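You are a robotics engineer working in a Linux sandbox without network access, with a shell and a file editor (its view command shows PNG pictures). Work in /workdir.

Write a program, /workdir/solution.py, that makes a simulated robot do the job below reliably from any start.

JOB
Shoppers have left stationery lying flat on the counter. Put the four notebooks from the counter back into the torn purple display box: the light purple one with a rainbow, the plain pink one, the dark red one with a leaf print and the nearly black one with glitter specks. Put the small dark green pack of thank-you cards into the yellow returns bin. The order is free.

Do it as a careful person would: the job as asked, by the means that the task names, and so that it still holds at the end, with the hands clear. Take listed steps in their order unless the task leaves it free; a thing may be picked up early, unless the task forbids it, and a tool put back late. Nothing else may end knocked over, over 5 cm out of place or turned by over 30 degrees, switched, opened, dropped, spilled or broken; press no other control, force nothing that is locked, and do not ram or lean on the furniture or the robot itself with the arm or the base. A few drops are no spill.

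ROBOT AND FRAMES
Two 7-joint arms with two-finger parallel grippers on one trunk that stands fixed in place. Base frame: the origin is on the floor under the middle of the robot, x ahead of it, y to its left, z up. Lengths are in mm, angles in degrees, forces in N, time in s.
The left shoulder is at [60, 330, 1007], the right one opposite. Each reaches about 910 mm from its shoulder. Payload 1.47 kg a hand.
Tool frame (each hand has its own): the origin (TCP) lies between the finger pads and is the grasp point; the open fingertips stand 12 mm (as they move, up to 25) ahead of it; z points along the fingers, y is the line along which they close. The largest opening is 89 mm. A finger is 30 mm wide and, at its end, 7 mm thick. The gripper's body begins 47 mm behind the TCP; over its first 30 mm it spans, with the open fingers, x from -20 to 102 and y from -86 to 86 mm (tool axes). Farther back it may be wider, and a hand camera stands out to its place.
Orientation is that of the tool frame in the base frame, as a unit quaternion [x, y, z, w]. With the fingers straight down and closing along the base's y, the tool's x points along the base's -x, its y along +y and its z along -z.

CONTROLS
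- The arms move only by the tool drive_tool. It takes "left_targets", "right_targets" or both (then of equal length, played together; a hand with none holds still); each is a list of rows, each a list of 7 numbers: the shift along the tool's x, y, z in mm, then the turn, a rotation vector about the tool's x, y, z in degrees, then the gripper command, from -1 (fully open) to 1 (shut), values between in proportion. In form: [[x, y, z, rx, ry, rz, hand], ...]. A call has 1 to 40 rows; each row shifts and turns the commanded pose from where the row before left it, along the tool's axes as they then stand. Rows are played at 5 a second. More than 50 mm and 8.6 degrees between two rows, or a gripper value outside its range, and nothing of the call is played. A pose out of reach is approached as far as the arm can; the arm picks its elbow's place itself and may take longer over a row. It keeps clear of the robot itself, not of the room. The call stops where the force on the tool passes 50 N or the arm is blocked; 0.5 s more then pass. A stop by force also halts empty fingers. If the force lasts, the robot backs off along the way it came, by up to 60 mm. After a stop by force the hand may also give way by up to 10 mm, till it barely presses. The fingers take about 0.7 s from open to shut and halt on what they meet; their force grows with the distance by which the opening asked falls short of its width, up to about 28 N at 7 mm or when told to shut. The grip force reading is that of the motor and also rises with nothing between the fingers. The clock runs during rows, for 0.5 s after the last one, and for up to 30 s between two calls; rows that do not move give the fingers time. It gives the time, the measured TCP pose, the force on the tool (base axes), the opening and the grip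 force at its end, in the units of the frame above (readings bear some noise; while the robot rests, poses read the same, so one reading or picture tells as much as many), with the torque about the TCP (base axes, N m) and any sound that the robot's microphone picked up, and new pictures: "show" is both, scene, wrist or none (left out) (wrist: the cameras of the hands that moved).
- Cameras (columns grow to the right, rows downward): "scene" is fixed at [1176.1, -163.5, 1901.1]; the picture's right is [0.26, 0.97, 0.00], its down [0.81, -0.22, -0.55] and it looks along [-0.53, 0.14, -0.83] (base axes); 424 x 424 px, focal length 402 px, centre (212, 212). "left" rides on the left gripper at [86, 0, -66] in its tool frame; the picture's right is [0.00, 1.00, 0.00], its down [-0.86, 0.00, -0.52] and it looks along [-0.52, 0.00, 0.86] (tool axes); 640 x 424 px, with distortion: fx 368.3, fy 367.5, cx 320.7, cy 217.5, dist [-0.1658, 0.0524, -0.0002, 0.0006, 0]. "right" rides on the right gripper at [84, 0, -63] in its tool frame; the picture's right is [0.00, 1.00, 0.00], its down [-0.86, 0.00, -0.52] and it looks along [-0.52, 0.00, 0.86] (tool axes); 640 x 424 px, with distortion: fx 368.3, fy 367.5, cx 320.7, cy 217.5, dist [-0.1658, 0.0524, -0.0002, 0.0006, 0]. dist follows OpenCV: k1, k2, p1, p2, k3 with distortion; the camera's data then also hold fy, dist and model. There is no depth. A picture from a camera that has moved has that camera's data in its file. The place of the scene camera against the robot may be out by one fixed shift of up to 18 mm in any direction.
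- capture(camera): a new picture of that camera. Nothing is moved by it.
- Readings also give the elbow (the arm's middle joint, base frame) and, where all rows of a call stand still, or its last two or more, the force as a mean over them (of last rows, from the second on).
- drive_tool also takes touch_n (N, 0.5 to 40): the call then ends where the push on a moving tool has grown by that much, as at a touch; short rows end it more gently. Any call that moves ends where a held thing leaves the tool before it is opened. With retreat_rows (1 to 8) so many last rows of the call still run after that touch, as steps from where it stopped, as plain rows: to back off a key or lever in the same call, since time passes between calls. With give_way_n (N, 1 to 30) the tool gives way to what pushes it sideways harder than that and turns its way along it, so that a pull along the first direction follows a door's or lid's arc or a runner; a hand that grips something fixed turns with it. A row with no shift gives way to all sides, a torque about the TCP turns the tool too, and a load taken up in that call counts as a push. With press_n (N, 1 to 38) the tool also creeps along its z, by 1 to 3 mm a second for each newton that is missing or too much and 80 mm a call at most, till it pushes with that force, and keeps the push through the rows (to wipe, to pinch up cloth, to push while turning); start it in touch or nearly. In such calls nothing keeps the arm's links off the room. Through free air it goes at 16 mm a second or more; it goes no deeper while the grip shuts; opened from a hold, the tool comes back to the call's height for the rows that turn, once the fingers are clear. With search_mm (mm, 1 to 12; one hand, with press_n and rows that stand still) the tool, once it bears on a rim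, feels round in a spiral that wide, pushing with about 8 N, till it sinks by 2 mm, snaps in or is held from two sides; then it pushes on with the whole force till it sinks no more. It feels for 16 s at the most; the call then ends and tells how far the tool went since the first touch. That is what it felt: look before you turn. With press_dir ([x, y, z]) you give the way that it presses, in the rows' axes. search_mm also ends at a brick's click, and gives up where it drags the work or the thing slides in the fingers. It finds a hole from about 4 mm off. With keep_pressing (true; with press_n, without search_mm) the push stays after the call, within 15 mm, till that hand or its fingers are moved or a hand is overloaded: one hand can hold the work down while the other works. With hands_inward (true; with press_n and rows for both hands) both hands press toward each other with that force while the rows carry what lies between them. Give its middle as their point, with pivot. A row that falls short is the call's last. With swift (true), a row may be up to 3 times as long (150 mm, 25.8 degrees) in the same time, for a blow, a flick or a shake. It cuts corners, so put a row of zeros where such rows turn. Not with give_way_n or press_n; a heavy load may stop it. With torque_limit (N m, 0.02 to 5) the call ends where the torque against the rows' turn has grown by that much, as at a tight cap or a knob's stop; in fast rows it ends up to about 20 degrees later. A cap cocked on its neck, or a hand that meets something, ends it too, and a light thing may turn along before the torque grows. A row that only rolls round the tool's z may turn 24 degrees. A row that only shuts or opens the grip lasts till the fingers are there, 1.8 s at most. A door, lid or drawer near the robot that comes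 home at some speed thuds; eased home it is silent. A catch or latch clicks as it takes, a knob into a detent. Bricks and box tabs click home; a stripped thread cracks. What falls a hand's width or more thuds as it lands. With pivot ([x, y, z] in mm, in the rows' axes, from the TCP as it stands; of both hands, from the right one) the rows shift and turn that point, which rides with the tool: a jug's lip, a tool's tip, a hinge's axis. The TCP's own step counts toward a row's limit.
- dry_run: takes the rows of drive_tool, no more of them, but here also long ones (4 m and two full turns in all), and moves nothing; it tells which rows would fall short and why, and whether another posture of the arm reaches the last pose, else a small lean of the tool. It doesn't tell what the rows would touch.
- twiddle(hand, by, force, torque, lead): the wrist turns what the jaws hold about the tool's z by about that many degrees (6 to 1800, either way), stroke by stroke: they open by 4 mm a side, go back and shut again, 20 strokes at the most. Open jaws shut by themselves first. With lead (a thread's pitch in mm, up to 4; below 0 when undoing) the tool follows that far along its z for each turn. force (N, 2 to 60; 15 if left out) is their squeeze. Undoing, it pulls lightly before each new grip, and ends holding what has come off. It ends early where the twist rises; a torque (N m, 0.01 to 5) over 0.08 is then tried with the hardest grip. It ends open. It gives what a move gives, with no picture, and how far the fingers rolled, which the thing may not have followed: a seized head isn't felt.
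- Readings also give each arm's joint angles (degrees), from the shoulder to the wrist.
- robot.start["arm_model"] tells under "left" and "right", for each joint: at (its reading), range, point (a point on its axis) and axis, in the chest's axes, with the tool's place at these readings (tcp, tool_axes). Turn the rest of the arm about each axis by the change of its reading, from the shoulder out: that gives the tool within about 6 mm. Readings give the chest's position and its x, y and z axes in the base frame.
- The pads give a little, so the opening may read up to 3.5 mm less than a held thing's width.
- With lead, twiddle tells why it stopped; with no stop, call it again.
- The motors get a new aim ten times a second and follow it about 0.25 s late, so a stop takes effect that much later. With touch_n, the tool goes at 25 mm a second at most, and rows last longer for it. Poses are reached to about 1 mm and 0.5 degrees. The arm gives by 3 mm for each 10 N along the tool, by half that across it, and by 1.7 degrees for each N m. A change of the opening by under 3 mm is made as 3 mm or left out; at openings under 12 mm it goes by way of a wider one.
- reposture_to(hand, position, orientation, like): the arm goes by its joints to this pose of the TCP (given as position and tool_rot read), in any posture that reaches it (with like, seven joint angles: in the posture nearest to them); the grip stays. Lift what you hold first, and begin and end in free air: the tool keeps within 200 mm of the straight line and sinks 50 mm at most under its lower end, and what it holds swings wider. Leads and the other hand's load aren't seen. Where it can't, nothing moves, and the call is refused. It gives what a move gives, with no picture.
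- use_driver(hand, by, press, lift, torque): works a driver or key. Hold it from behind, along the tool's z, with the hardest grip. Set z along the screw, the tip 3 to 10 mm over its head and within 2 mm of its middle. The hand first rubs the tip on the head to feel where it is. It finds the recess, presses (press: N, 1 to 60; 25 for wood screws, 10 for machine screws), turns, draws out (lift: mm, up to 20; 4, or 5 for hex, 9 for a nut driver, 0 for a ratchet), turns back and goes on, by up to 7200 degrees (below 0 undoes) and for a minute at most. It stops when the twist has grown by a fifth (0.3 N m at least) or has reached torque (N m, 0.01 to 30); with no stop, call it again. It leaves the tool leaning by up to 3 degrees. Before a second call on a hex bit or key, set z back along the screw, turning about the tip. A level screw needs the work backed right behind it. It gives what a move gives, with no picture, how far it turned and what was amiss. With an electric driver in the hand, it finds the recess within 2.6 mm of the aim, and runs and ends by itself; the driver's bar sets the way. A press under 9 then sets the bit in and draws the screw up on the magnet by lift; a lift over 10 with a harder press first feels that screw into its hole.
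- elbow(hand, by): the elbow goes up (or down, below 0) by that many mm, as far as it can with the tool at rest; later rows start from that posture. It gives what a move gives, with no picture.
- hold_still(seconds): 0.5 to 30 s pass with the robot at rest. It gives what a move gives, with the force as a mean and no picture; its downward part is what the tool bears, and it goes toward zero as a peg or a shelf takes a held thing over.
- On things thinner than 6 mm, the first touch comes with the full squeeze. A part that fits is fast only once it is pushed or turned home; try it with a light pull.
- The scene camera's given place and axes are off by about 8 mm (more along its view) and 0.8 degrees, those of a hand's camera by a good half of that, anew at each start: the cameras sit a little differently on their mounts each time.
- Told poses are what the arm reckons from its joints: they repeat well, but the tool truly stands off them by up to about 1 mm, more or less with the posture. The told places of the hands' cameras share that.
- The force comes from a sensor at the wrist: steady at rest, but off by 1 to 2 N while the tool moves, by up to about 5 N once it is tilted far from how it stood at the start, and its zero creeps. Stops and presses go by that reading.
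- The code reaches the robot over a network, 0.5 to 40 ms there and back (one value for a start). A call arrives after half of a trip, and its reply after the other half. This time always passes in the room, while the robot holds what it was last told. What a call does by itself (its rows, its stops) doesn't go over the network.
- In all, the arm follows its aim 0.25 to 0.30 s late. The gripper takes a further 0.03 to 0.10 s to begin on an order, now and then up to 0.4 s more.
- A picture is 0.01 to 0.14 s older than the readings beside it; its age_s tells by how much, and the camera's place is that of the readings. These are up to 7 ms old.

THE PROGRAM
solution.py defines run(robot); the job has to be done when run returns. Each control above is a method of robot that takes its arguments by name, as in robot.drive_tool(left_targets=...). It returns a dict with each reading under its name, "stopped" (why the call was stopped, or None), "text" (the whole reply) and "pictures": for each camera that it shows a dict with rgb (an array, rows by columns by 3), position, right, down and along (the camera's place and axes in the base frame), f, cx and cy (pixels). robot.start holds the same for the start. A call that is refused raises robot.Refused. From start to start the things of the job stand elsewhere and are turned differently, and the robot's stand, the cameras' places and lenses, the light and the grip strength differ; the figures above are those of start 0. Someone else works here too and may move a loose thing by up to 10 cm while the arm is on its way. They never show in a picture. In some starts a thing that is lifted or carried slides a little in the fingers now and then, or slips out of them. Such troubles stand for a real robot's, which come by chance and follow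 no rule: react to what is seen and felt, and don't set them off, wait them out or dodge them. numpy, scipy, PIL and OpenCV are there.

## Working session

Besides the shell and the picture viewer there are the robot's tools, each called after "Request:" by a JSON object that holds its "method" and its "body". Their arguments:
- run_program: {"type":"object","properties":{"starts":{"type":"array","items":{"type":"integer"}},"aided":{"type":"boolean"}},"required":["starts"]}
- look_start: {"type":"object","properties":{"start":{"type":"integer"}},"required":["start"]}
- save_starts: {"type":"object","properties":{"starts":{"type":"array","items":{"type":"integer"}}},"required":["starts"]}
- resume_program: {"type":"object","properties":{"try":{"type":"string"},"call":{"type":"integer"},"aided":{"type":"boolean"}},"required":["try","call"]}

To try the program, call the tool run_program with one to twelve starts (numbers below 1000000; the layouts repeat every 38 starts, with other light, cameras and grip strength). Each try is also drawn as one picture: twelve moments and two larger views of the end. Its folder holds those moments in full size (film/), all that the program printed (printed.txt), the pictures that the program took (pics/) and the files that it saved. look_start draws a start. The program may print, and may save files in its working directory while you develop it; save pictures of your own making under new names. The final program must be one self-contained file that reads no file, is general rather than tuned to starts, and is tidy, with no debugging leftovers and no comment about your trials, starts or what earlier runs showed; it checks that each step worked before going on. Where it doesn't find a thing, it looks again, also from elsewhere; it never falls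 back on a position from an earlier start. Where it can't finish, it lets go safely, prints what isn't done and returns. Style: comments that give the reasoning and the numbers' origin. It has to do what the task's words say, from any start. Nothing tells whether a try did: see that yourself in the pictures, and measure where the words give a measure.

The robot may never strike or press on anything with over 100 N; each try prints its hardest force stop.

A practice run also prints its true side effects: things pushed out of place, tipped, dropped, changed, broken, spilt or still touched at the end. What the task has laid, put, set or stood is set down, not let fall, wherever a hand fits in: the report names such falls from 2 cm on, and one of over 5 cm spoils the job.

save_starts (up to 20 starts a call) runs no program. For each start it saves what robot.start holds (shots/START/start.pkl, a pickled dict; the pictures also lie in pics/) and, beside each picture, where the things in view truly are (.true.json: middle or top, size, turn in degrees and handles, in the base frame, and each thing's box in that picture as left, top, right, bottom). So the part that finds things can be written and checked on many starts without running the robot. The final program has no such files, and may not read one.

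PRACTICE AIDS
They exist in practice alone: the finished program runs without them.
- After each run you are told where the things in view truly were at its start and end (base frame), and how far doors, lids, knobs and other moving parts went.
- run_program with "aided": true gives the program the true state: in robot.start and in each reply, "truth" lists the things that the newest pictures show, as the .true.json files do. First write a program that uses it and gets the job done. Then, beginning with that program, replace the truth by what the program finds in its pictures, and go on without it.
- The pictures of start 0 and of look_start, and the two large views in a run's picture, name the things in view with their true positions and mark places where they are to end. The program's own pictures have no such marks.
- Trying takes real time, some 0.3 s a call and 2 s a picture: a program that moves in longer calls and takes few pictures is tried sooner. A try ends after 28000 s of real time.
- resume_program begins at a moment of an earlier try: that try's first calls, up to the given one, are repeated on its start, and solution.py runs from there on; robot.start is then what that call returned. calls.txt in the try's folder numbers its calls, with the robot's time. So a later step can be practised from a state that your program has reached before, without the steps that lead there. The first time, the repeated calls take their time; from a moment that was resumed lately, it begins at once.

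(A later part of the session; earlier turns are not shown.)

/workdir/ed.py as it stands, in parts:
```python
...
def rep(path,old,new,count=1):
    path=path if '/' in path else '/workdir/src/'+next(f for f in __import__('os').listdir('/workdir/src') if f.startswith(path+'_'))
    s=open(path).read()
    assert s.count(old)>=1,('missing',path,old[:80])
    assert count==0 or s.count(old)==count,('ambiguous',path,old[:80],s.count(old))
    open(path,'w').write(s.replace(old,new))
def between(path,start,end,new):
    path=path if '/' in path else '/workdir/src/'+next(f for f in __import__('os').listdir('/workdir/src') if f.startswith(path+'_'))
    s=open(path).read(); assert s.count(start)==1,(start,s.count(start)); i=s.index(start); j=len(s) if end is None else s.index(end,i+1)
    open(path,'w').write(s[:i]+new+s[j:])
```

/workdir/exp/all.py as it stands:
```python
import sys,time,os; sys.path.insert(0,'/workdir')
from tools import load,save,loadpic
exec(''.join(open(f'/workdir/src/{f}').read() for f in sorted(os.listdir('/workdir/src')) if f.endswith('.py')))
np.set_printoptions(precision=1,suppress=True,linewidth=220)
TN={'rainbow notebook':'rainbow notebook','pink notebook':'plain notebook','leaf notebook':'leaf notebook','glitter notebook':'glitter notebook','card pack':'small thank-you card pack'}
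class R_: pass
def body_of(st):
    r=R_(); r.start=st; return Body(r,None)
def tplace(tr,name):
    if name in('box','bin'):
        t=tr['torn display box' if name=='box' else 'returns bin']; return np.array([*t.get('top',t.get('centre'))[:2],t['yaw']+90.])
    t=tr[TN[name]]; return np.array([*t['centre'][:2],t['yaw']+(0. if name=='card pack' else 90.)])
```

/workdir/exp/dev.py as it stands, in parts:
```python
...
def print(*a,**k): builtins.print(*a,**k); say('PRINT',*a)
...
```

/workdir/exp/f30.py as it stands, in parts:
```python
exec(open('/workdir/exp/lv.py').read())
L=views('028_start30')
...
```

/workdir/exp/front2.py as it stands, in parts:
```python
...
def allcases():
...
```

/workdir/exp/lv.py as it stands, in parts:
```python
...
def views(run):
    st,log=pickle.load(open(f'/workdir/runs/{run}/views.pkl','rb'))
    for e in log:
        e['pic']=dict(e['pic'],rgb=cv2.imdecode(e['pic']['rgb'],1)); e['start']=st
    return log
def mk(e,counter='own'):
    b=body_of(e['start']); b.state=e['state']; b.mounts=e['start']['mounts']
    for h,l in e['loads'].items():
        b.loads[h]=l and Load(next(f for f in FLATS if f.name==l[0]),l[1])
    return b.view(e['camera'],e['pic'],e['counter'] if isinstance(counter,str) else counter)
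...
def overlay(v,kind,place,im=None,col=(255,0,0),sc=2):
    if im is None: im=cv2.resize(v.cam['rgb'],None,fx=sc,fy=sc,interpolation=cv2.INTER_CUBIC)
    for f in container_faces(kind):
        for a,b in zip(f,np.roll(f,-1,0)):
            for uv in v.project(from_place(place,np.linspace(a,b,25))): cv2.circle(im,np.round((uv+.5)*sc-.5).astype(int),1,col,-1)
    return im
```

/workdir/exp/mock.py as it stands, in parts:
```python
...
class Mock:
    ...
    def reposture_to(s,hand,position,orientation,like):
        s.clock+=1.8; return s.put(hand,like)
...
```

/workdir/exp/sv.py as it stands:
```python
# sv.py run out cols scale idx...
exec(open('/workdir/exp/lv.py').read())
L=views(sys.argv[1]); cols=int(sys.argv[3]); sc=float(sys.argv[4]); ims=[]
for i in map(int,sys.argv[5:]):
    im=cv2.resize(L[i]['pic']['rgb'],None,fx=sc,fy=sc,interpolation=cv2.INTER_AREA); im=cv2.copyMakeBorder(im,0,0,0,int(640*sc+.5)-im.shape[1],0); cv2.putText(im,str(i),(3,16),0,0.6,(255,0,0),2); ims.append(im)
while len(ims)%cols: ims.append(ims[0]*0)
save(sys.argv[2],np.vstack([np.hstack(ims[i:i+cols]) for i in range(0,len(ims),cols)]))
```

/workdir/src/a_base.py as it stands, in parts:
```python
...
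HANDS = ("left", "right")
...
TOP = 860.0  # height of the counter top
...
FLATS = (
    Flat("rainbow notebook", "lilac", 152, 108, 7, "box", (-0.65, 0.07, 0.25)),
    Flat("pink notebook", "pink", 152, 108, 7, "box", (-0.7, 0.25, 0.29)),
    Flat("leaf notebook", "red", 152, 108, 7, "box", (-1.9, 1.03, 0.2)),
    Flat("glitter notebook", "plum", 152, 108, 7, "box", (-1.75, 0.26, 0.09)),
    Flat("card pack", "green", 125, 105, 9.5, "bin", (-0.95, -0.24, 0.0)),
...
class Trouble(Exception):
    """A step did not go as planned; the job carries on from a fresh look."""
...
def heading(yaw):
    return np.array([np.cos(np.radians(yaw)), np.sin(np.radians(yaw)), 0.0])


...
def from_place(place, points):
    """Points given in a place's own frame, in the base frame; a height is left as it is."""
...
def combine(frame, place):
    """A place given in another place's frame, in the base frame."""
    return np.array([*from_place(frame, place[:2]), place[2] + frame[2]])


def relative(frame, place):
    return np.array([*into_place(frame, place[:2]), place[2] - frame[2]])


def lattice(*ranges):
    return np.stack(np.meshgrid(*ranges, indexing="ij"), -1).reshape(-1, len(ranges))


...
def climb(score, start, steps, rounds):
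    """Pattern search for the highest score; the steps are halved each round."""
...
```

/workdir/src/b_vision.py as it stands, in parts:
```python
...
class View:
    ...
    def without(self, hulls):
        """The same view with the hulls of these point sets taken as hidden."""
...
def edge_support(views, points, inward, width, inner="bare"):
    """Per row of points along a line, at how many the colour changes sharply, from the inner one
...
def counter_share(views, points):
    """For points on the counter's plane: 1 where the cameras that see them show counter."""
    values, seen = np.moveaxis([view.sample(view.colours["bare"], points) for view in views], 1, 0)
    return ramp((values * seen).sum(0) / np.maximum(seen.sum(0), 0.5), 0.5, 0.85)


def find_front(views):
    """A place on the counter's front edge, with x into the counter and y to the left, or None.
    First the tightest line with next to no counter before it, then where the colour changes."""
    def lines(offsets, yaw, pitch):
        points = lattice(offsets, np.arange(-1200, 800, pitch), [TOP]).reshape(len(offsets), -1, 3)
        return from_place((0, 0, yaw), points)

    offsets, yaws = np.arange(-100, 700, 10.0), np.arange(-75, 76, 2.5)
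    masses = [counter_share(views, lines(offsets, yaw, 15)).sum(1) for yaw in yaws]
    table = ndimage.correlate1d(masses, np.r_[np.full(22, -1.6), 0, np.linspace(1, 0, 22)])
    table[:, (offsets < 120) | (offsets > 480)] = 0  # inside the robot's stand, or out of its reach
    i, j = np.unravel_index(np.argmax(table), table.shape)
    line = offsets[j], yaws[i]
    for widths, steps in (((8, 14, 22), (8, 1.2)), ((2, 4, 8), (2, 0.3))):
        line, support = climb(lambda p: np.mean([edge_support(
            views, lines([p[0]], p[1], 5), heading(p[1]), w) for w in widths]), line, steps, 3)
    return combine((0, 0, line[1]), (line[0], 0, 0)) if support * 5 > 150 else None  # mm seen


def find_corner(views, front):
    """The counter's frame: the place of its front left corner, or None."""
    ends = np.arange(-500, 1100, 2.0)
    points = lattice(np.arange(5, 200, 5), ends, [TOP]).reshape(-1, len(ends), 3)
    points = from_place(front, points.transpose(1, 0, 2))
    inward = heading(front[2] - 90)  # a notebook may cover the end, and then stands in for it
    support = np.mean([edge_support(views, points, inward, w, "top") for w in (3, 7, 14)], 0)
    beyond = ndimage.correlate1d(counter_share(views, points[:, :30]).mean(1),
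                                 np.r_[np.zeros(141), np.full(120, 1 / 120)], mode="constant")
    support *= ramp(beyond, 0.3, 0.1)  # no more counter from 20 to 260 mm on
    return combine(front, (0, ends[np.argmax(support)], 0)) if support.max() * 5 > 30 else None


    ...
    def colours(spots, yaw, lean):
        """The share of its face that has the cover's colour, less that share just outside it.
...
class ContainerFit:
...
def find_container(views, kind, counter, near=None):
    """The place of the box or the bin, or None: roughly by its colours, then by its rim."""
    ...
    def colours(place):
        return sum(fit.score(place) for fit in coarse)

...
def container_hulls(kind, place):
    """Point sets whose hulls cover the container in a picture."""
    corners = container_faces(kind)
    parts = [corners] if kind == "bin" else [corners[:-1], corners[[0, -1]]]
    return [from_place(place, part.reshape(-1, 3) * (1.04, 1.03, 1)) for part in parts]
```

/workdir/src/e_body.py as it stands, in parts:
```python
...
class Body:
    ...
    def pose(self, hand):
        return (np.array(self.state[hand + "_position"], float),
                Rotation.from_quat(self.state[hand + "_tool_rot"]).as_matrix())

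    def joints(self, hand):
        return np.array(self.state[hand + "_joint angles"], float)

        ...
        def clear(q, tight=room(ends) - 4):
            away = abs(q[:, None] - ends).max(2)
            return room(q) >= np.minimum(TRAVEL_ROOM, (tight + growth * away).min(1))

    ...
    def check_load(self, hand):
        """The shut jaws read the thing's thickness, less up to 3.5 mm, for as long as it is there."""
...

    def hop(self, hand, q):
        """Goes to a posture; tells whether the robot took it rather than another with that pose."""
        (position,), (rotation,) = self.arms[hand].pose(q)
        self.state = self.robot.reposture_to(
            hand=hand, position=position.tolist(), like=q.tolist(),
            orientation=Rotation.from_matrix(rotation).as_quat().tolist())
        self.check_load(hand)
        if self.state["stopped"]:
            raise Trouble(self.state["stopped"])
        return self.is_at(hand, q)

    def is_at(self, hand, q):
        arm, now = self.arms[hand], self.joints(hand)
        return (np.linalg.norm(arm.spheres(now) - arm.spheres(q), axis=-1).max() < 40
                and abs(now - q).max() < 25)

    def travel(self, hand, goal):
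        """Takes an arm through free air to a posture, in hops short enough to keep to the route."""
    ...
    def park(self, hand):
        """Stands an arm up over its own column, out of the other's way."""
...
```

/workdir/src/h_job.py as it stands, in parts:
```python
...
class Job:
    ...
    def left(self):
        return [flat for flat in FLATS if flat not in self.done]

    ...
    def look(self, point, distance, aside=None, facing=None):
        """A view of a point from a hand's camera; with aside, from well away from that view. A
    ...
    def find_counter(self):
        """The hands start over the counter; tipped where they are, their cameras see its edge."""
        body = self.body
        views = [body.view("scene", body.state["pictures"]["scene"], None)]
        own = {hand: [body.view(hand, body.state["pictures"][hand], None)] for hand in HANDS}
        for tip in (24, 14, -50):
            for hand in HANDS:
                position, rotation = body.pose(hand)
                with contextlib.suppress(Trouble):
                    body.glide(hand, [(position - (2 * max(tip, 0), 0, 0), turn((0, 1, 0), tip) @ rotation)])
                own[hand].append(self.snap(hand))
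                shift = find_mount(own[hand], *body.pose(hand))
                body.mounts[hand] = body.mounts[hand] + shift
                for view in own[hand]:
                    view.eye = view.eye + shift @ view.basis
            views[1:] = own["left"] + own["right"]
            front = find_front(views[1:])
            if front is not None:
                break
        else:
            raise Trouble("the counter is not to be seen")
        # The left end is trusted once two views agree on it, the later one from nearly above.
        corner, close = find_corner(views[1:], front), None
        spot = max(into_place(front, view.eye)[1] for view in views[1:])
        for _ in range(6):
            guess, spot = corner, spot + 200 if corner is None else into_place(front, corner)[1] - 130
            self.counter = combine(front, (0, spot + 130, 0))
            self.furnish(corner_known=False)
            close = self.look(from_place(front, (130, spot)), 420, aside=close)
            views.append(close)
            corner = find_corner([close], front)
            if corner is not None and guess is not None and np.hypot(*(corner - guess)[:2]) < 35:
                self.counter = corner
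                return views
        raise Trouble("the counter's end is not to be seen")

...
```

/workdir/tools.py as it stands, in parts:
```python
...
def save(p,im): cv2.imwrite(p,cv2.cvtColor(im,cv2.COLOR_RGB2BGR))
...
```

```bash
cd /workdir; export OMP_NUM_THREADS=1; cat ed.py; python3 - <<'E'
from ed import *
between('b','def find_front(views):','def find_corner(views, front):','''def find_front(views):
    """A place on the counter's front edge, with x into the counter and y to the left, or None.
    It is the longest straight edge that has counter behind it and next to none before it."""
    def lines(offsets, yaw, pitch):
        points = lattice(offsets, np.arange(-1200, 800, pitch), [TOP]).reshape(len(offsets), -1, 3)
        return from_place((0, 0, yaw), points)

    offsets, yaws = np.arange(-100, 700, 10.0), np.arange(-75, 76, 1.5)
    masses = [counter_share(views, lines(offsets, yaw, 15)).sum(1) for yaw in yaws]
    strip = np.r_[np.ones(20), np.zeros(23)]  # from 20 to 210 mm off the line
    before, behind = (ndimage.correlate1d(masses, side, mode="constant") for side in (strip, strip[::-1]))
    table = [edge_support(views, lines(offsets, yaw, 15), heading(yaw), 12) for yaw in yaws]
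    table = table * behind / (behind + 10 * before + 1)
    table[:, (offsets < 120) | (offsets > 480)] = 0  # inside the robot's stand, or out of its reach
    i, j = np.unravel_index(np.argmax(table), table.shape)
    line = offsets[j], yaws[i]
    for widths, steps in (((8, 14, 22), (8, 1.2)), ((2, 4, 8), (2, 0.3))):
        line, support = climb(lambda p: np.mean([edge_support(
            views, lines([p[0]], p[1], 5), heading(p[1]), w) for w in widths]), line, steps, 3)
    find_front.last = support * 5, table
    return combine((0, 0, line[1]), (line[0], 0, 0)) if support * 5 > 150 else None  # mm seen


''')
E
cat > exp/front3.py <<'E'
exec(open('/workdir/exp/front2.py').read().split("if __name__=='__main__':\n  for run,L,C in allcases")[0])
offsets, yaws = np.arange(-100, 700, 10.0), np.arange(-75, 76, 1.5)
for run,L,C in allcases():
    out=run[4:]
    for V in ([mk(e) for e in L[1:5]],[mk(e) for e in L[1:3]]):
        f=find_front(V); s,tab=find_front.last
        o=C[:2]@heading(C[2])[:2]; near=(abs(yaws-C[2])<12)[:,None]&(abs(offsets-o)<90)
        out+=' | %s sup %.0f tab %.0f/%.0f'%(None if f is None else relative(C,f)[[0,2]],s,(tab*near).max()*15,(tab*~near).max()*15)
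    print(out,flush=True)
E
python3 exp/front3.py
```

```text
# tiny exact-replace helper: from ed import rep
def rep(path,old,new,count=1):
    path=path if '/' in path else '/workdir/src/'+next(f for f in __import__('os').listdir('/workdir/src') if f.startswith(path+'_'))
    s=open(path).read()
    assert s.count(old)>=1,('missing',path,old[:80])
    assert count==0 or s.count(old)==count,('ambiguous',path,old[:80],s.count(old))
    open(path,'w').write(s.replace(old,new))
def between(path,start,end,new):
    path=path if '/' in path else '/workdir/src/'+next(f for f in __import__('os').listdir('/workdir/src') if f.startswith(path+'_'))
    s=open(path).read(); assert s.count(start)==1,(start,s.count(start)); i=s.index(start); j=len(s) if end is None else s.index(end,i+1)
    open(path,'w').write(s[:i]+new+s[j:])
start1 | [-9.5  0.2] sup 1226 tab 1043/307 | [10.9 -1.9] sup 206 tab 206/129
start15 | [-3.   0.5] sup 1824 tab 1936/338 | [-2.   0.4] sup 1089 tab 1290/338
start16 | [-6.5  0.4] sup 1100 tab 1007/305 | [-1.5  0. ] sup 313 tab 265/128
start2 | [-0.5  0.1] sup 1962 tab 1875/359 | [ 2.5 -0.2] sup 1550 tab 1526/283
start4 | [2. 0.] sup 1918 tab 1847/273 | [2. 0.] sup 831 tab 739/119
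start5 | [-7.5  0.3] sup 1176 tab 1106/261 | None sup 58 tab 11/109
start12 | [4. 0.] sup 1513 tab 1229/171 | None sup 128 tab 339/48
start13 | [8. 0.] sup 2070 tab 2097/362 | [8. 0.] sup 1399 tab 1387/200
start14 | [-6.5  0.4] sup 1919 tab 2356/321 | [-6.5  0.4] sup 1282 tab 1554/268
start6 | [-4.5 -0. ] sup 1870 tab 2086/275 | [-4.   0.1] sup 643 tab 695/135
start7 | [-2.  -0.4] sup 1676 tab 2296/343 | [-5.5  0.1] sup 857 tab 829/140
start8 | [-4.  0.] sup 1785 tab 1964/248 | [-4.   0.1] sup 532 tab 368/77
start10 | [0. 0.] sup 2226 tab 2275/278 | [ 0.5 -0.1] sup 615 tab 704/124
start11 | [ 6.5 -0. ] sup 2236 tab 2382/311 | [7.  0.4] sup 827 tab 805/112
start17 | [ 2.  -0.5] sup 1575 tab 1941/381 | [ 2.  -0.5] sup 1118 tab 1275/197
start18 | [-4.   0.2] sup 1694 tab 1719/357 | [-5.   0.2] sup 1038 tab 1032/213
start19 | [ 1.4 -0.1] sup 2090 tab 1872/240 | [ 2.4 -0.1] sup 777 tab 584/100
start9 | [1.5 0.1] sup 2036 tab 1939/485 | [1.5 0.1] sup 959 tab 915/241
start20 | [-2.5  0. ] sup 2020 tab 1919/256 | [-2.   0.2] sup 631 tab 626/90
start22 | [1. 0.] sup 2035 tab 1732/428 | [1. 0.] sup 1318 tab 1138/225
start23 | [-0.5 -0.3] sup 1286 tab 1791/333 | [-1.  -0.2] sup 637 tab 946/174
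start24 | [-3.  0.] sup 2220 tab 2321/299 | [-3.5  0. ] sup 627 tab 704/166
start25 | [0. 0.] sup 1999 tab 1941/332 | [-1.   0.1] sup 1595 tab 1721/231
start27 | [-4.5  0. ] sup 2453 tab 2856/461 | [-5.   0.1] sup 1094 tab 1348/210
start26 | [ 3.5 -0.1] sup 2017 tab 2014/296 | [ 4.5 -0.2] sup 892 tab 889/125
start28 | [-1.  -0.1] sup 1983 tab 2167/423 | [-2.  0.] sup 1542 tab 1743/375
start29 | [-4.  0.] sup 1646 tab 1681/397 | [-3.5 -0. ] sup 990 tab 978/314
start30 | [8.5 0.1] sup 1021 tab 922/304 | [10.  0.] sup 407 tab 388/155
start31 | [0.5 0. ] sup 2328 tab 2145/410 | [-0.5  0.1] sup 1531 tab 1487/218
start32 | [-7.5  0. ] sup 1720 tab 1765/220 | [-8.   0.1] sup 577 tab 577/106
start33 | [0. 0.] sup 2938 tab 2915/346 | [-0.   0.1] sup 1360 tab 1373/172
start34 | [0. 0.] sup 1547 tab 1823/276 | [-0.5  0. ] sup 1418 tab 1620/250
start35 | [-1.5  0. ] sup 2005 tab 2110/313 | [-2.   0.1] sup 994 tab 1001/167
start57 | [-3.  0.] sup 2543 tab 2248/250 | [-3. -0.] sup 947 tab 687/111
```

```bash
cd /workdir; export OMP_NUM_THREADS=1; python3 - <<'E'
from ed import *
rep('b','''    find_front.last = support * 5, table
    return combine((0, 0, line[1]), (line[0], 0, 0)) if support * 5 > 150 else None  # mm seen
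''','''    return combine((0, 0, line[1]), (line[0], 0, 0)) if support * 5 > 500 else None  # mm, of all views
''')
between('e','    def hop(self, hand, q):','    def is_at(','''    def hop(self, hand, q):
        """Goes to a posture; tells whether the robot took it rather than another with that pose."""
        def reposture(goal):
            (position,), (rotation,) = self.arms[hand].pose(goal)
            self.state = self.robot.reposture_to(
                hand=hand, position=position.tolist(), like=goal.tolist(),
                orientation=Rotation.from_matrix(rotation).as_quat().tolist())

        came_from = self.joints(hand)
        reposture(q)
        self.check_load(hand)
        if stopped := self.state["stopped"]:  # it met something unforeseen; only the way back is sure
            reposture(came_from)
            raise Trouble(stopped)
        return self.is_at(hand, q)

''')
rep('h','''    for hand in HANDS:
        with contextlib.suppress(Trouble, robot.Refused):
            job.body.park(hand)
    for flat in FLATS:
        if flat not in job.done:
            print(f"Not done: the {flat.name} is not in the {flat.home}.")''','''    for flat in job.left():
        print(f"Not done: the {flat.name} is not in the {flat.home}.")''')
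rep('h','''            close = self.look(from_place(front, (130, spot)), 420, aside=close)
            views.append(close)
            corner = find_corner([close], front)
''','''            close = self.look(from_place(front, (130, spot)), 420, aside=close)
            views.append(close)
            corner = find_corner([close], front)
''')
E
sed -n 270,492p src/b_vision.py; grep -n "NONE" runs/028_start31/log.txt
```

```text
    peaks = np.argwhere((best == ndimage.maximum_filter(best, 13)) & (best > 0.2))

    # Fine: the four sides, in each picture on its own since each camera errs differently.
    found = []
    for i, j in sorted(peaks, key=lambda p: -best[p[0], p[1]])[:4]:
        for view in views:
            place = np.array([*grid[i, j, :2], counter[2] + yaws[best_yaw[i, j]]])
            if flat_cover(view, flat, place)[1] < 0.3:
                continue
            for bands, steps in (((3, 7, 12), (6, 6, 5)), ((1, 2, 4), (1.6, 1.6, 1.2))):
                place, _ = climb(lambda p: flat_fit(view, flat, p, bands)[0].sum(), place, steps, 3)
            sides, _ = flat_fit(view, flat, place, (3, 5))
            fixed = min(max(sides[0], sides[2]), max(sides[1], sides[3]))  # needs two adjacent sides
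            if flat_cover(view, flat, place)[0] > 0.4 and fixed > 0.25:
                found.append((sides.mean() * (1.0 if view.on_hand else 0.75), place))
    if not found:
        return None
    quality, place = max(found, key=lambda f: f[0])
    return place if quality > 0.45 else None


def lies_at(view, flat, place):
    """From close by only a part of the cover shows: whether no shift by over 6 mm explains that
    part clearly better."""
    pitch, margin = 2, 36
    xs, ys = (np.arange(-size // 2 - margin, size // 2 + margin, pitch) for size in (flat.length, flat.width))
    points = from_place(place, lattice(xs, ys, [TOP + flat.thick]))
    values, seen = view.sample(view.colours[flat.colour], points)
    sight = view.eye - points
    seen *= ramp(sight[:, 2] / np.linalg.norm(sight, axis=1), 0.4, 0.6)  # seen flatly, it is all sheen
    gains = np.pad(((values - 0.35) * seen).reshape(len(xs), len(ys)), 40)
    areas = cv2.boxFilter(gains, -1, (flat.width // pitch, flat.length // pitch), normalize=False) * pitch ** 2
    i, j = np.array(areas.shape) // 2
    return areas.max() < areas[i - 3:i + 4, j - 3:j + 4].max() + 80  # square mm


def outline_contrast(view, starts, ends, widths):
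    """How much the colour changes across these straight edges, 0 to 1."""
    points = np.linspace(starts, ends, 24)[1:-1]
    out = np.cross(points - view.eye, ends - starts)
    out /= np.linalg.norm(out, axis=-1, keepdims=True)
    logs, seen = view.sample(view.logs, points + np.outer((1, -1), widths)[..., None, None, None] * out)
    change = np.tanh(2 * np.linalg.norm(logs[0] - logs[1], axis=-1)) * seen[0] * seen[1]
    return np.average(change.mean((0, 1)), weights=np.linalg.norm(ends - starts, axis=1))


def upright(flat, x, y, yaw, lean):
    """The pose, like that of a load, of a thing that stands on its free edge."""
    return (np.array([x, y, TOP + flat.along / 2 * np.cos(np.radians(lean))]),
            turn(heading(yaw), lean) @ axes(-UP, heading(yaw)))


def find_upright(views, flat, near):
    """The pose of a thing that has slipped and come to stand or lean on its edge, or None."""
    half = np.array([flat.across, 0, flat.along]) / 2
    grid = lattice(np.linspace(-1.15, 1.15, 10), [0], np.linspace(-1.09, 1.09, 12))
    inner = abs(grid).max(1) < 1
    corners = np.array([(1, 0, 1), (1, 0, -1), (-1, 0, -1), (-1, 0, 1)]) * half
    tints = [np.maximum(view.colours[flat.colour], view.in_shade(flat)) for view in views]

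    def colours(spots, yaw, lean):
        """The share of its face that has the cover's colour, less that share just outside it.
        A view counts by how squarely it sees that face."""
        middle, rotation = upright(flat, 0, 0, yaw, lean)
        middles = np.pad(spots, ((0, 0), (0, 1))) + middle
        total = weight = 0
        for view, tint in zip(views, tints):
            values, seen = view.sample(tint, middles[:, None] + grid * half @ rotation.T)
            square = abs(unit(view.eye - middles.mean(0)) @ rotation[:, 1])
            values *= seen
            total += square * (values[:, inner].mean(1) - values[:, ~inner].mean(1))
            weight += square * seen.mean(1)
        return total / np.maximum(weight, 0.8)

    def outline(place):
        middle, rotation = upright(flat, *place)
        starts = middle + corners @ rotation.T
        return np.mean([outline_contrast(view, starts, np.roll(starts, 1, 0), (3, 6)) for view in views])

    spots, starts = near[:2] + lattice(*[np.arange(-150, 151, 12.0)] * 2), []
    for yaw, lean in lattice(np.arange(0, 180, 15), (-40, -20, 0, 20, 40)):
        scores = colours(spots, yaw, lean)
        starts.append((scores.max(), *spots[np.argmax(scores)], yaw, lean))
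    place, quality = max((climb(lambda p: colours(p[None, :2], *p[2:])[0] + outline(p), start[1:], (6, 6, 6, 6), 3)
                          for start in sorted(starts)[-5:]), key=lambda found: found[1])
    return upright(flat, *place) if quality > 1.0 else None  # a true fit gives about 1.5


def container_rim(kind):
    """The top edge of each wall, from its start to its end, going round anticlockwise."""
    if kind == "bin":
        x, y, back, front = BIN_X, BIN_Y, BIN_BACK, BIN_FRONT
    else:
        x, y, back, front = BOX_X, BOX_Y, BOX_BACK, BOX_FRONT
    ring = [(-x, -y, front), (x, -y, back), (x, y, back), (-x, y, front)]
    ring = ring + ring[:1] if kind == "bin" else [(-x, -BOX_GAP, front), *ring, (-x, BOX_GAP, front)]
    return np.array(list(zip(ring, ring[1:]))) + UP * TOP


def container_faces(kind):
    """The corners of the floor, the walls and the flap; anticlockwise as seen from outside."""
    x, y = (BOX_X, BOX_Y) if kind == "box" else (BIN_X, BIN_Y)
    faces = [np.array([(-x, -y, WALL), (-x, y, WALL), (x, y, WALL), (x, -y, WALL)]) + UP * TOP]
    faces += [[(*a[:2], TOP), (*b[:2], TOP), b, a] for a, b in container_rim(kind)]
    if kind == "box":
        faces.append(np.array([(-FLAP_REACH, 76, 3), (-FLAP_REACH, -76, 3),
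                               (-x - 10, -76, FLAP_HIGH), (-x - 10, 76, FLAP_HIGH)]) + UP * TOP)
    return np.array(faces, float)


class ContainerFit:
    """Scores places of the box or the bin by drawing it and comparing colours pixel by pixel."""

    def __init__(self, view, kind, scale, filled=False):
        self.view, self.scale = view, scale
        corners = container_faces(kind)
        self.names = ["box outside", "box inside"] if kind == "box" else ["bin"]
        self.normals = np.cross(corners[:, 1] - corners[:, 0], corners[:, 2] - corners[:, 1])
        self.middles = corners.mean(1)
        ahead = np.roll(corners, -1, 1)  # points along the sides too: the lens bends them
        self.outlines = np.stack([corners + (ahead - corners) * t for t in (0, 1 / 3, 2 / 3)], 2)
        self.outlines = self.outlines.reshape(len(corners), -1, 3)

        def shrink(image):
            return cv2.resize(image, None, fx=1 / scale, fy=1 / scale, interpolation=cv2.INTER_AREA)

        self.seen = shrink(view.seen)
        # Other colours count against a place; inside, where things may stand, only the counter's does.
        against = [0.4] * len(self.names)
        if filled:
            against[-1] = 0.1 + 0.3 * view.colours["counter"]
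        self.gain = np.array([0 * self.seen] + [shrink((view.colours[name] - cost) * view.seen)
                                                for name, cost in zip(self.names, against)])

    def draw(self, place):
        sight = into_place(place, self.view.eye) - self.middles
        outside = (sight * self.normals).sum(1) > 0
        uv = (self.view.project(from_place(place, self.outlines)) + 0.5) / self.scale - 0.5
        labels = np.zeros(self.seen.shape, np.uint8)
        if uv.min() > -1000:
            for i in np.argsort(outside, kind="stable"):  # outer faces hide inner ones
                label = 1 if outside[i] else len(self.names)
                cv2.fillPoly(labels, [np.round(uv[i] * 8).astype(np.int32)], label, shift=3)
        return labels

    def score(self, place):
        labels = self.draw(place)
        return sum(cv2.sumElems(cv2.bitwise_and(gain, gain, mask=(labels == i).view(np.uint8)))[0]
                   for i, gain in enumerate(self.gain) if i)

    def match(self, place):
        """The share of the drawn pixels that have the right colour, and their number."""
        area = self.seen[self.draw(place) > 0].sum()
        return self.score(place) / max(area, 1) + 0.4, area * self.scale ** 2


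def find_container(views, kind, counter, near=None):
    """The place of the box or the bin, or None: roughly by its colours, then by its rim."""
    tray = from_place(counter, lattice(*TRAY))  # as brown inside as the box
    masked = [view.without([tray] * (kind == "box")) for view in views]
    coarse = [ContainerFit(view, kind, 4, near is not None) for view in masked]
    if near is None:
        spots = from_place(counter, lattice(np.arange(100, 700, 25), np.arange(-1000, 0, 25)))
        yaws = counter[2] + np.arange(0, 360 if kind == "box" else 180, 30)
    else:
        spots = near[:2] + lattice(*[np.arange(-120, 121, 30)] * 2)
        yaws = near[2] + np.array([-25, 0, 25])
    # Only spots where a cloud of points inside the container shows its colours are drawn.
    cloud = lattice([-60, -20, 20, 60], [-60, -20, 20, 60], TOP + np.array([10, 40, 70]))
    points = np.c_[spots, np.zeros(len(spots))][:, None] + cloud
    votes = 0
    for fit in coarse:
        values, seen = fit.view.sample(sum(fit.view.colours[name] for name in fit.names), points)
        votes = votes + ((values - 0.3) * seen).sum(1)
    starts = [np.array([*spot, yaw]) for spot in spots[np.argsort(-votes)[:25]] for yaw in yaws]

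    def colours(place):
        return sum(fit.score(place) for fit in coarse)

    starts = sorted(starts, key=colours, reverse=True)[:6]
    place, _ = max((climb(colours, start, (16, 16, 8), 3) for start in starts), key=lambda r: r[1])
    if near is not None:
        starts, edges = [place, near], container_rim(kind).transpose(1, 0, 2)
        if kind == "bin":  # which end is the low one shows only now
            starts += [climb(colours, place + (0, 0, flip), (8, 8, 4), 3)[0] for flip in (90, 180, 270)]
        found = []
        for start in starts:
            for widths, steps in (((3, 6), (4, 4, 2)), ((1.5, 3), (2, 2, 1))):
                start, rim = climb(lambda p: outline_contrast(views[0], *from_place(p, edges), widths),
                                   start, steps, 3)
            found.append((rim + colours(start) / max(colours(place), 1), rim, start))
        _, rim, place = max(found, key=lambda f: f[0])
        if rim < 0.45:  # a true fit gives 0.65 and more, a false one about 0.3
            return None
    shares, areas = np.array([fit.match(place) for fit in coarse]).T
    return place if areas.sum() > 1500 and shares @ areas / areas.sum() > 0.55 else None


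def shows_inside(view, flat, home):
    """Whether a good piece of a thing's cover is to be seen inside its container."""
    fit = ContainerFit(view, flat.home, 1)
    inside = ndimage.binary_erosion(fit.draw(home) == len(fit.names), iterations=4) & (view.seen > 0)
    pixel = np.linalg.norm(view.eye - (*home[:2], TOP + 50)) / view.cam["f"]
    area = view.in_shade(flat)[inside].sum() * pixel ** 2
    return area > 0.2 * flat.length * flat.width  # a standing cover is seen much foreshortened


def has_shifted(before, after, kind, place):
    """Whether a container's colour shows elsewhere in the later of two views of the fixed camera."""
    name = "bin" if kind == "bin" else "box outside"
    points = from_place(place, lattice(*[np.arange(-180, 181, 8)] * 2, [TOP + 60]))
    shifts = lattice(*[np.arange(-112, 113, 14)] * 2, [0])
    old, seen = before.sample(before.colours[name], points)
    new, still_seen = after.sample(after.colours[name], points + shifts[:, None])
    weights = seen * still_seen
    misfits = ((abs(new - old) * weights).sum(1) + 5) / (((new + old) * weights).sum(1) + 5)
    return misfits.min() < 0.8 * misfits[len(shifts) // 2]


def container_hulls(kind, place):
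    """Point sets whose hulls cover the container in a picture."""
    corners = container_faces(kind)
    parts = [corners] if kind == "bin" else [corners[:-1], corners[[0, -1]]]
38:[88|145]   see box [15] NONE
74:[178|285]   see box [27] NONE
172:[430|600]   see box [58] NONE
```

```bash
cd /workdir; export OMP_NUM_THREADS=1; python3 exp/sv.py 028_start31 tmp/a.png 3 0.7 15 27 58 16 29 60; sed -n 36,44p runs/028_start31/log.txt; grep -n -B6 -A6 "fell short" runs/028_start33/log.txt | cut -c1-200 | head -70
```

```text
[82|140] find_home box call 50
[88|144]   begin -> right cost 0 q [54.5 28.6 -5.  58.8  3.  61.7 -1.2] 
[88|145]   see box [15] NONE
[88|146]   MOVED box [ 6.9 47.3  4.2]
[88|146]   see box [16] [539.2 307.7  51.2]
[93|150]   begin -> left cost 60 q [ 23.8 -10.3  -2.6  84.5 -27.8  90.7  59.3] 
[94|151]   see box [17] [536.2 261.2  47.7]
[94|153]   inside rainbow notebook 17 True
[94|185] put_away leaf notebook call 62
245-[496|673] slide card pack call 329
246-[496|674]   begin -> right cost 190 q [ 13.2   2.2  -4.2 101.6   0.6  76.   21.3] [  50. -630.   75.]
247-[496|675]   see card pack [74] [ 525.1 -244.7   78.9] [ 205.6 -730.7   78.7]
248-[496|675]   edge 0.0
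249-[500|677]   glide touch_n touched off [-0.3  0.1 34.9] F [-0.7, 0.3, 1.8] gap 88.8
250-[500|678]   lies_at card pack 75 True
251:[505|681] PRINT card pack: the right hand fell short
252-[505|681] recover call 335
253-[508|684] find card pack call 337
254-[511|686]   begin -> right cost 0 q [ 18.9 -19.5   5.6 128.8 -29.   57.2  72.1] 
255-[511|687]   see card pack [76] [ 519.3 -227.5   -5. ] [ 199.9 -713.5   -5.2]
256-[511|687]   edge -0.5
257-[511|687] put_away card pack call 340
--
269-[522|699] slide card pack call 350
270-[524|701]   begin -> right cost 196 q [ 15.6   2.2  -3.1 101.5   0.1  76.2  12.4] [  50. -690.   45.]
271-[524|702]   see card pack [80] [ 519.2 -230.6  172. ] [ 199.8 -716.6  171.8]
272-[524|702]   edge 0.0
273-[528|704]   glide touch_n touched off [ 0.3 -0.1 33. ] F [-0.2, 0.1, 1.4] gap 88.8
274-[528|705]   lies_at card pack 81 True
275:[532|708] PRINT card pack: the right hand fell short
276-[532|708] recover call 357
277-[536|712] find card pack call 359
278-[539|714]   begin -> right cost 0 q [ 20.9 -31.8  -7.8 142.4  -7.1  38.6   5.1] 
279-[539|714]   MOVED card pack [82] [-94.8  56.4] 34
280-[539|714]   see card pack [82] [ 424.4 -174.2   26.2] [ 105.3 -659.8   25.9]
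281-[539|714]   edge 2.0
```

View /workdir/tmp/a.png

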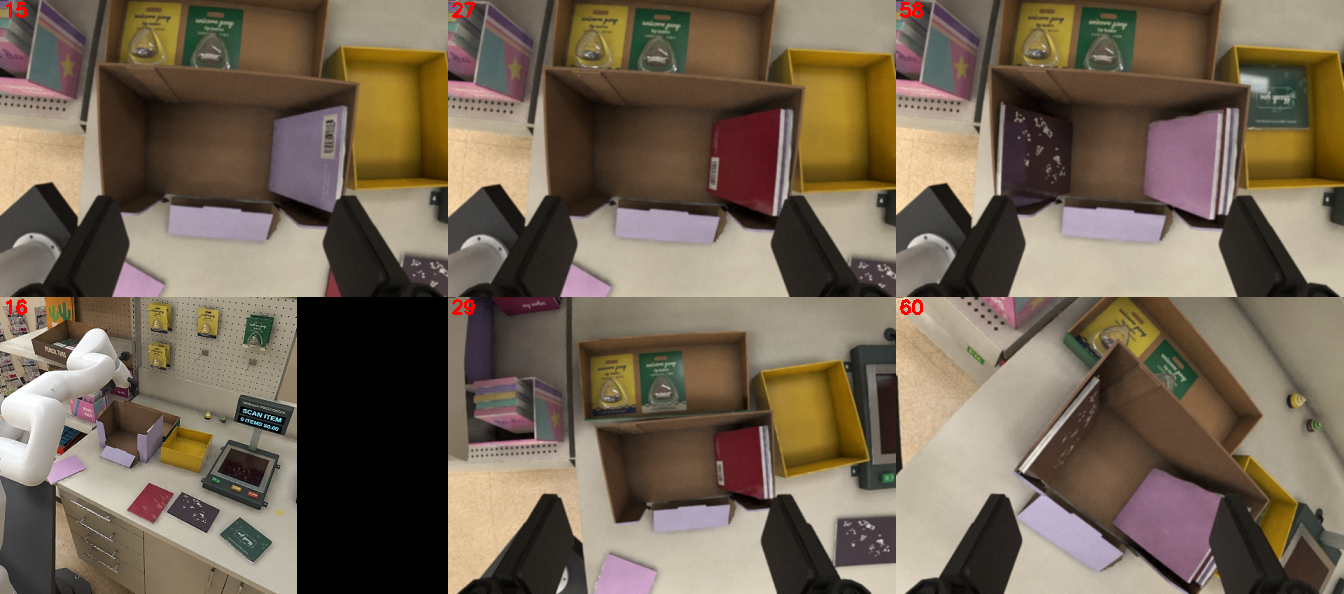

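```bash
cd /workdir; export OMP_NUM_THREADS=1; cat > exp/b31.py <<'E'
exec(open('/workdir/exp/lv.py').read())
import inspect
src=open('/workdir/src/b_vision.py').read()
s=src[src.index('def find_container'):src.index('def shows_inside')].replace("        if rim < 0.45:","        DBG['rim']=rim;DBG['place']=place\n        if rim < 0.45:").replace("    return place if areas","    DBG['share']=shares[0]\n    return place if areas")
DBG={}
exec(s)
L=views('028_start31'); ims=[]
for i in (15,27,58,17):
    e=L[i]; v=mk(e); near=L[15]['homes']['box']
    v=v.without(container_hulls('bin',e['homes']['bin']))
    DBG.clear(); print(i,find_container([v],'box',e['counter'],near),near,DBG)
    im=overlay(v,'box',DBG['place'],sc=1); ims.append(np.hstack([im,(np.dstack([v.colours['box outside'],v.colours['box inside'],1-v.seen])*255).astype(np.uint8)]))
save('tmp/a.png',np.vstack([ims[0],ims[2]]))
E
python3 exp/b31.py; sed -n '333,337p;355,358p' runs/028_start33/calls.txt | cut -c1-300
```

```text
15 None [532.3 260.4  46.9] {'rim': np.float64(0.44837251694141345), 'place': array([532.3, 259.9,  46.9])}
27 None [532.3 260.4  46.9] {'rim': np.float64(0.4312737213525709), 'place': array([532.3, 257.9,  47.4])}
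58 None [532.3 260.4  46.9] {'rim': np.float64(0.44515308821975297), 'place': array([532.8, 259.4,  47.2])}
17 [536.3 261.4  47.9] [532.3 260.4  46.9] {'rim': np.float64(0.6120752992720861), 'place': array([536.3, 261.4,  47.9]), 'share': np.float32(1.0206364)}
333 500.1 s drive_tool
334 500.1 s capture
335 504.7 s drive_tool
336 505.7 s drive_tool
337 508.0 s drive_tool
355 527.6 s drive_tool
356 527.7 s capture
357 532.5 s drive_tool
358 533.4 s drive_tool
```

View /workdir/tmp/a.png

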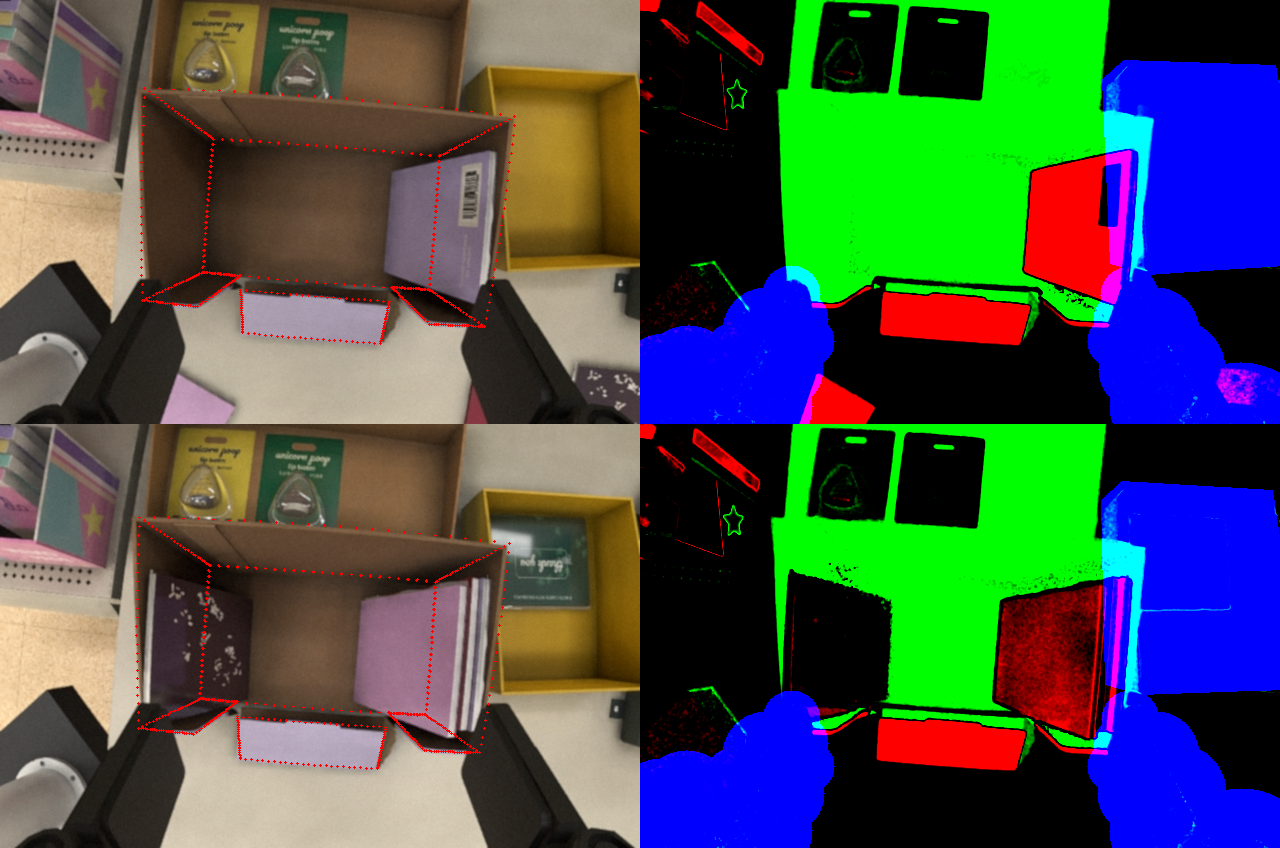

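```bash
cd /workdir; export OMP_NUM_THREADS=1; python3 exp/sv.py 028_start33 tmp/a.png 4 0.55 74 75 76 78 79 80 81 82; grep -n "card pack" runs/028_start33/log.txt | grep -v "see\|lies_at\|find" | cut -c1-150 | head -40; sed -n 257,300p runs/028_start33/log.txt | grep "begin\|see\|glide" | cut -c1-170; cat src/g_plan.py | sed -n 1,110p
```

```text
163:[389|561] put_away card pack call 242
164:[389|562] slide card pack call 242
173:[413|583] slide card pack call 253
188:[444|617] PRINT card pack: the card pack is not in the right hand
190:[448|620] retrieve card pack call 279
198:[454|626] put_away card pack call 287
199:[454|627] slide card pack call 287
203:[459|632] slide card pack call 290
210:[466|640] slide card pack call 297
217:[471|646] slide card pack call 303
224:[478|654] slide card pack call 310
231:[485|661] slide card pack call 317
238:[490|667] slide card pack call 323
245:[496|673] slide card pack call 329
251:[505|681] PRINT card pack: the right hand fell short
257:[511|687] put_away card pack call 340
258:[511|688] slide card pack call 340
265:[519|695] slide card pack call 347
269:[522|699] slide card pack call 350
275:[532|708] PRINT card pack: the right hand fell short
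279:[539|714]   MOVED card pack [82] [-94.8  56.4] 34
282:[539|714] put_away card pack call 362
283:[539|715] slide card pack call 362
299:[584|757] is_home card pack call 394
304:[589|762]   inside card pack 88 True
[515|691]   begin -> right cost 198 q [ 16.    1.   -5.3 102.9   0.2  76.2  45.5] [  50. -720.   45.]
[515|692]   see card pack [77] [ 520.5 -224.9   -3.4] [ 201.6 -710.9   -3.6]
[518|694]   glide touch_n touched off [ 0.1 -0.2 38.4] F [-0.2, 0.7, 1.2] gap 88.8
[519|695]   see card pack [78] [ 510.  -224.9   -3.5] [ 190.6 -710.9   -3.7]
[522|698]   begin -> right cost 163 q [ 15.6   0.3  -3.2 103.8   0.   75.9  15.7] [  50. -690.   45.]
[522|698]   see card pack [79] [ 519.6 -224.    -0.2] [ 200.2 -710.    -0.4]
[524|701]   begin -> right cost 196 q [ 15.6   2.2  -3.1 101.5   0.1  76.2  12.4] [  50. -690.   45.]
[524|702]   see card pack [80] [ 519.2 -230.6  172. ] [ 199.8 -716.6  171.8]
[528|704]   glide touch_n touched off [ 0.3 -0.1 33. ] F [-0.2, 0.1, 1.4] gap 88.8
[539|714]   begin -> right cost 0 q [ 20.9 -31.8  -7.8 142.4  -7.1  38.6   5.1] 
[539|714]   see card pack [82] [ 424.4 -174.2   26.2] [ 105.3 -659.8   25.9]
[543|719]   begin -> right cost 0 q [ 28.3 -12.3  -4.4 117.1  -1.   75.1  -2.2] [  25.8 -660.    45. ]
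[543|720]   see card pack [83] [ 425.5 -174.2   26.4] [ 104.4 -659.8   26.2]
[548|723]   glide touch_n touched off [0.  0.7 9.9] F [0.3, 0.3, 1.4] gap 88.8
[550|726]   glide press_n  off [1.2 0.2 0. ] F [2.4, -0.4, 5.8] gap 89.2
[553|728]   see card pack [85] [ 348.7 -174.6   45.2] [  28. -660.   45.]
[557|731]   begin -> right cost 0 q [ 31.3  31.   61.8 134.1 -55.7 129.   83.6] (np.int64(23), 36)
[562|734]   glide touch_n  off [-0.1 -0.6  0.1] F [-1.0, -0.2, 0.2] gap 40.0
[572|745]   begin -> right cost 0 q [-12.1  32.9  47.2  88.6 -80.   33.6 -18.6] (array([1. , 0.1, 0. ]), 90)
[576|750]   glide touch_n touched off [ 0.   0.8 25.2] F [-0.6, 0.4, 0.3] gap 9.6
# ------------------------------------------------------------------------------------- moves

CAMERA, CAMERA_TILT = np.array([85.0, 0, -65]), 31.0  # on the hand, from the robot's data
PINCH_GAP = 40.0  # leaves 15 mm above and below the thing as the fingers go round it
EDGE_ROOM = 7.0  # between the lower fingertip and the counter's front
PINCH_DEPTH = {"box": (22, 32, 32), "bin": (17, 23, 28)}  # least, planned and most
FINGER_HALF, TIP_HALF = 15.0, 12.0  # half the width of a finger, and of its very end
CIRCLE, SLIDE_PER_DEGREE = 10.0, 2.4  # see circles
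RELEASE_GAP, LAY_GAP = 16.0, 32.0
SAG = 34.0  # a load may have slid by the whole depth of the pinch, so it is felt down from that high
LEAN = 6.0  # a 7 by 152 mm notebook tips over from 2.6 degrees on, so it surely falls to the wall
FIRST_FOOT, NEXT_FOOT = 47.0, 16.0  # from a side wall, and from notebook to notebook: room for a finger


def look_moves(hand, shoulder, shape, point, distance, facing=None):
    """Poses from which the hand's camera looks at a point, the more steeply the better; or
    aslant, and facing about the given way."""
    out = bearing(point - shoulder)
    slants = ([(out, tilt, 3 * tilt) for tilt in (0, 20, 40, 55)] if facing is None
              else [(facing + off, tilt, 3 * abs(off) - tilt) for off in (0, -30, 30) for tilt in (25, 42)])
    for (way, tilt, cost), spin, farther in itertools.product(slants, range(0, 360, 45), (0, 120)):
        along = turn(heading(way - 90), tilt) @ -UP
        rotation = axes(along, heading(out + spin)) @ turn((0, 1, 0), CAMERA_TILT)
        position = point - along * (distance + farther) - rotation @ CAMERA
        yield Move(hand, [(position, rotation, shape)], cost + farther / 2)


def holds(flat, twist):
    """Where the two fingertips may press: (spot on the cover, direction of the line between them,
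    cost). For a twist, spread across one end is best: pressed in the middle, a thing grips the
    counter at all four corners, with more leverage than the fingers have."""
    ends = [((s * (flat.length / 2 - 19), 0), 90, 0) for s in (1, -1)]
    sides = [((0, s * (flat.width / 2 - 19)), 0, 10 + twist / 3) for s in (1, -1)]
    middle = [((0, 0), line, 10 + twist / 2) for line in range(0, 180, 30)]
    return ends + sides + middle


def stroke_moves(hand, shoulder, flat, counter, start, end):
    """Ways to press a thing's cover and slide it from start to end (in the counter's frame). The
    fingers are fully open, where they are stiffest."""
    twist = abs(end[2] - start[2])
    places = np.linspace(start, end, int(max(np.hypot(*(end - start)[:2]) / 40, twist / 8)) + 2)
    places = [combine(counter, place) for place in places]
    shape = hand_shape(OPEN)
    shape[shape[:, 2] < -20, 3] += CIRCLE * (circles(start, end) > 0)
    for spot, line, cost in holds(flat, twist):
        tips = np.array(spot) + np.outer((-1, 1), heading(line)[:2]) * (OPEN / 2 + 3.5)
        tips = into_place(counter, [from_place(place, tips) for place in places])
        inside = np.minimum(tips[..., 0], -tips[..., 1])
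        if inside.min() < -4 or inside.mean(1).min() < 18:  # past an edge they would tip it up
            continue
        for flip, tilt in itertools.product((0, 180), (0, 18, -18, 33, -33, 46, -46)):
            own = axes(-UP, heading(line + flip + 90)) @ turn((0, 1, 0), tilt)
            # A tilted fingertip bears on its corner, which lies lower than its middle.
            height = TOP + flat.thick + TIP_HALF * abs(np.sin(np.radians(tilt)))
            rotations = [turn(UP, place[2]) @ own for place in places]
            steps = [(from_place(place, (*spot, height)) - rotation[:, 2] * fingertip(OPEN), rotation, shape)
                     for place, rotation in zip(places, rotations)]
            (first, r0, _), (last, r1, _) = steps[0], steps[-1]
            out = (first - shoulder)[:2]
            if r0[:2, 2] @ unit(out) < -0.05 and np.hypot(*out) > 400:
                continue  # far out, only a lean toward the shoulder helps
            # Before and after, the hand stands back so that its camera sees the whole cover.
            before, after = (np.array([*place[:2], TOP]) + rotation @ (20, 0, -185)
                             for place, rotation in ((places[0], r0), (places[-1], r1)))
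            yield Move(hand, [(before, r0, shape), (first + UP * 36, r0, shape), *steps,
                              (last + UP * 36, r1, shape), (after, r1, shape)], cost + 2.5 * abs(tilt))


def circles(start, end):
    """A thing that is sliding anyway turns with little torque. Where a stroke is too short for
    its twist, the fingers go round in so many small circles meanwhile."""
    wanted = SLIDE_PER_DEGREE * abs(end[2] - start[2]) - np.hypot(*(end - start)[:2])
    return int(np.ceil(wanted / (2 * np.pi * CIRCLE))) if wanted > 12 else 0


def circling(poses, count):
    """The poses of a stroke with that many circles laid over them."""
    if not count:
        return poses
    shares = np.linspace(0, 1, 8 * count + 3)
    ticks = np.linspace(0, 1, len(poses))
    positions = interp1d(ticks, [pose[0] for pose in poses], axis=0)(shares)
    rotations = Slerp(ticks, Rotation.from_matrix([pose[1] for pose in poses]))(shares).as_matrix()
    positions[1:-1] += [CIRCLE * heading(45 * i) for i in range(8 * count + 1)]
    return list(zip(positions, rotations))


def most_aside(flat, slant):
    """A thing that lies aslant overhangs more toward one corner, so the pinch may shift that way."""
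    return (flat.across / 2 - FINGER_HALF - 5) * min(1, abs(slant) / 40)


def pinch_inset(flat, slant, depth, aside):
    """How far inside the edge a thing's middle may lie for the lower finger to pass that edge."""
    c, s = abs(heading(slant)[:2])
    return (flat.along / 2 - depth) * c + (aside - FINGER_HALF) * s - EDGE_ROOM


def pinch_moves(hand, flat, counter, place):
    """Ways to pinch and lift a thing that lies at this place (in the counter's frame), if it
    overhangs far enough: as deep as planned, and as near the middle as that allows."""
    slant = wrap(place[2] + flat.pinch_yaw, 180)
    least, planned, most = PINCH_DEPTH[flat.home]
    grips = [(depth, aside) for depth in np.arange(least, most + 1)
             for aside in np.linspace(0, most_aside(flat, slant), 8)
             if pinch_inset(flat, slant, depth, aside) >= place[0] - 0.01]
    if abs(slant) > 68 or not grips:
        return
    depth, aside = max(grips, key=lambda grip: 10 * min(grip[0], planned) + grip[0] / 2 - grip[1])
```

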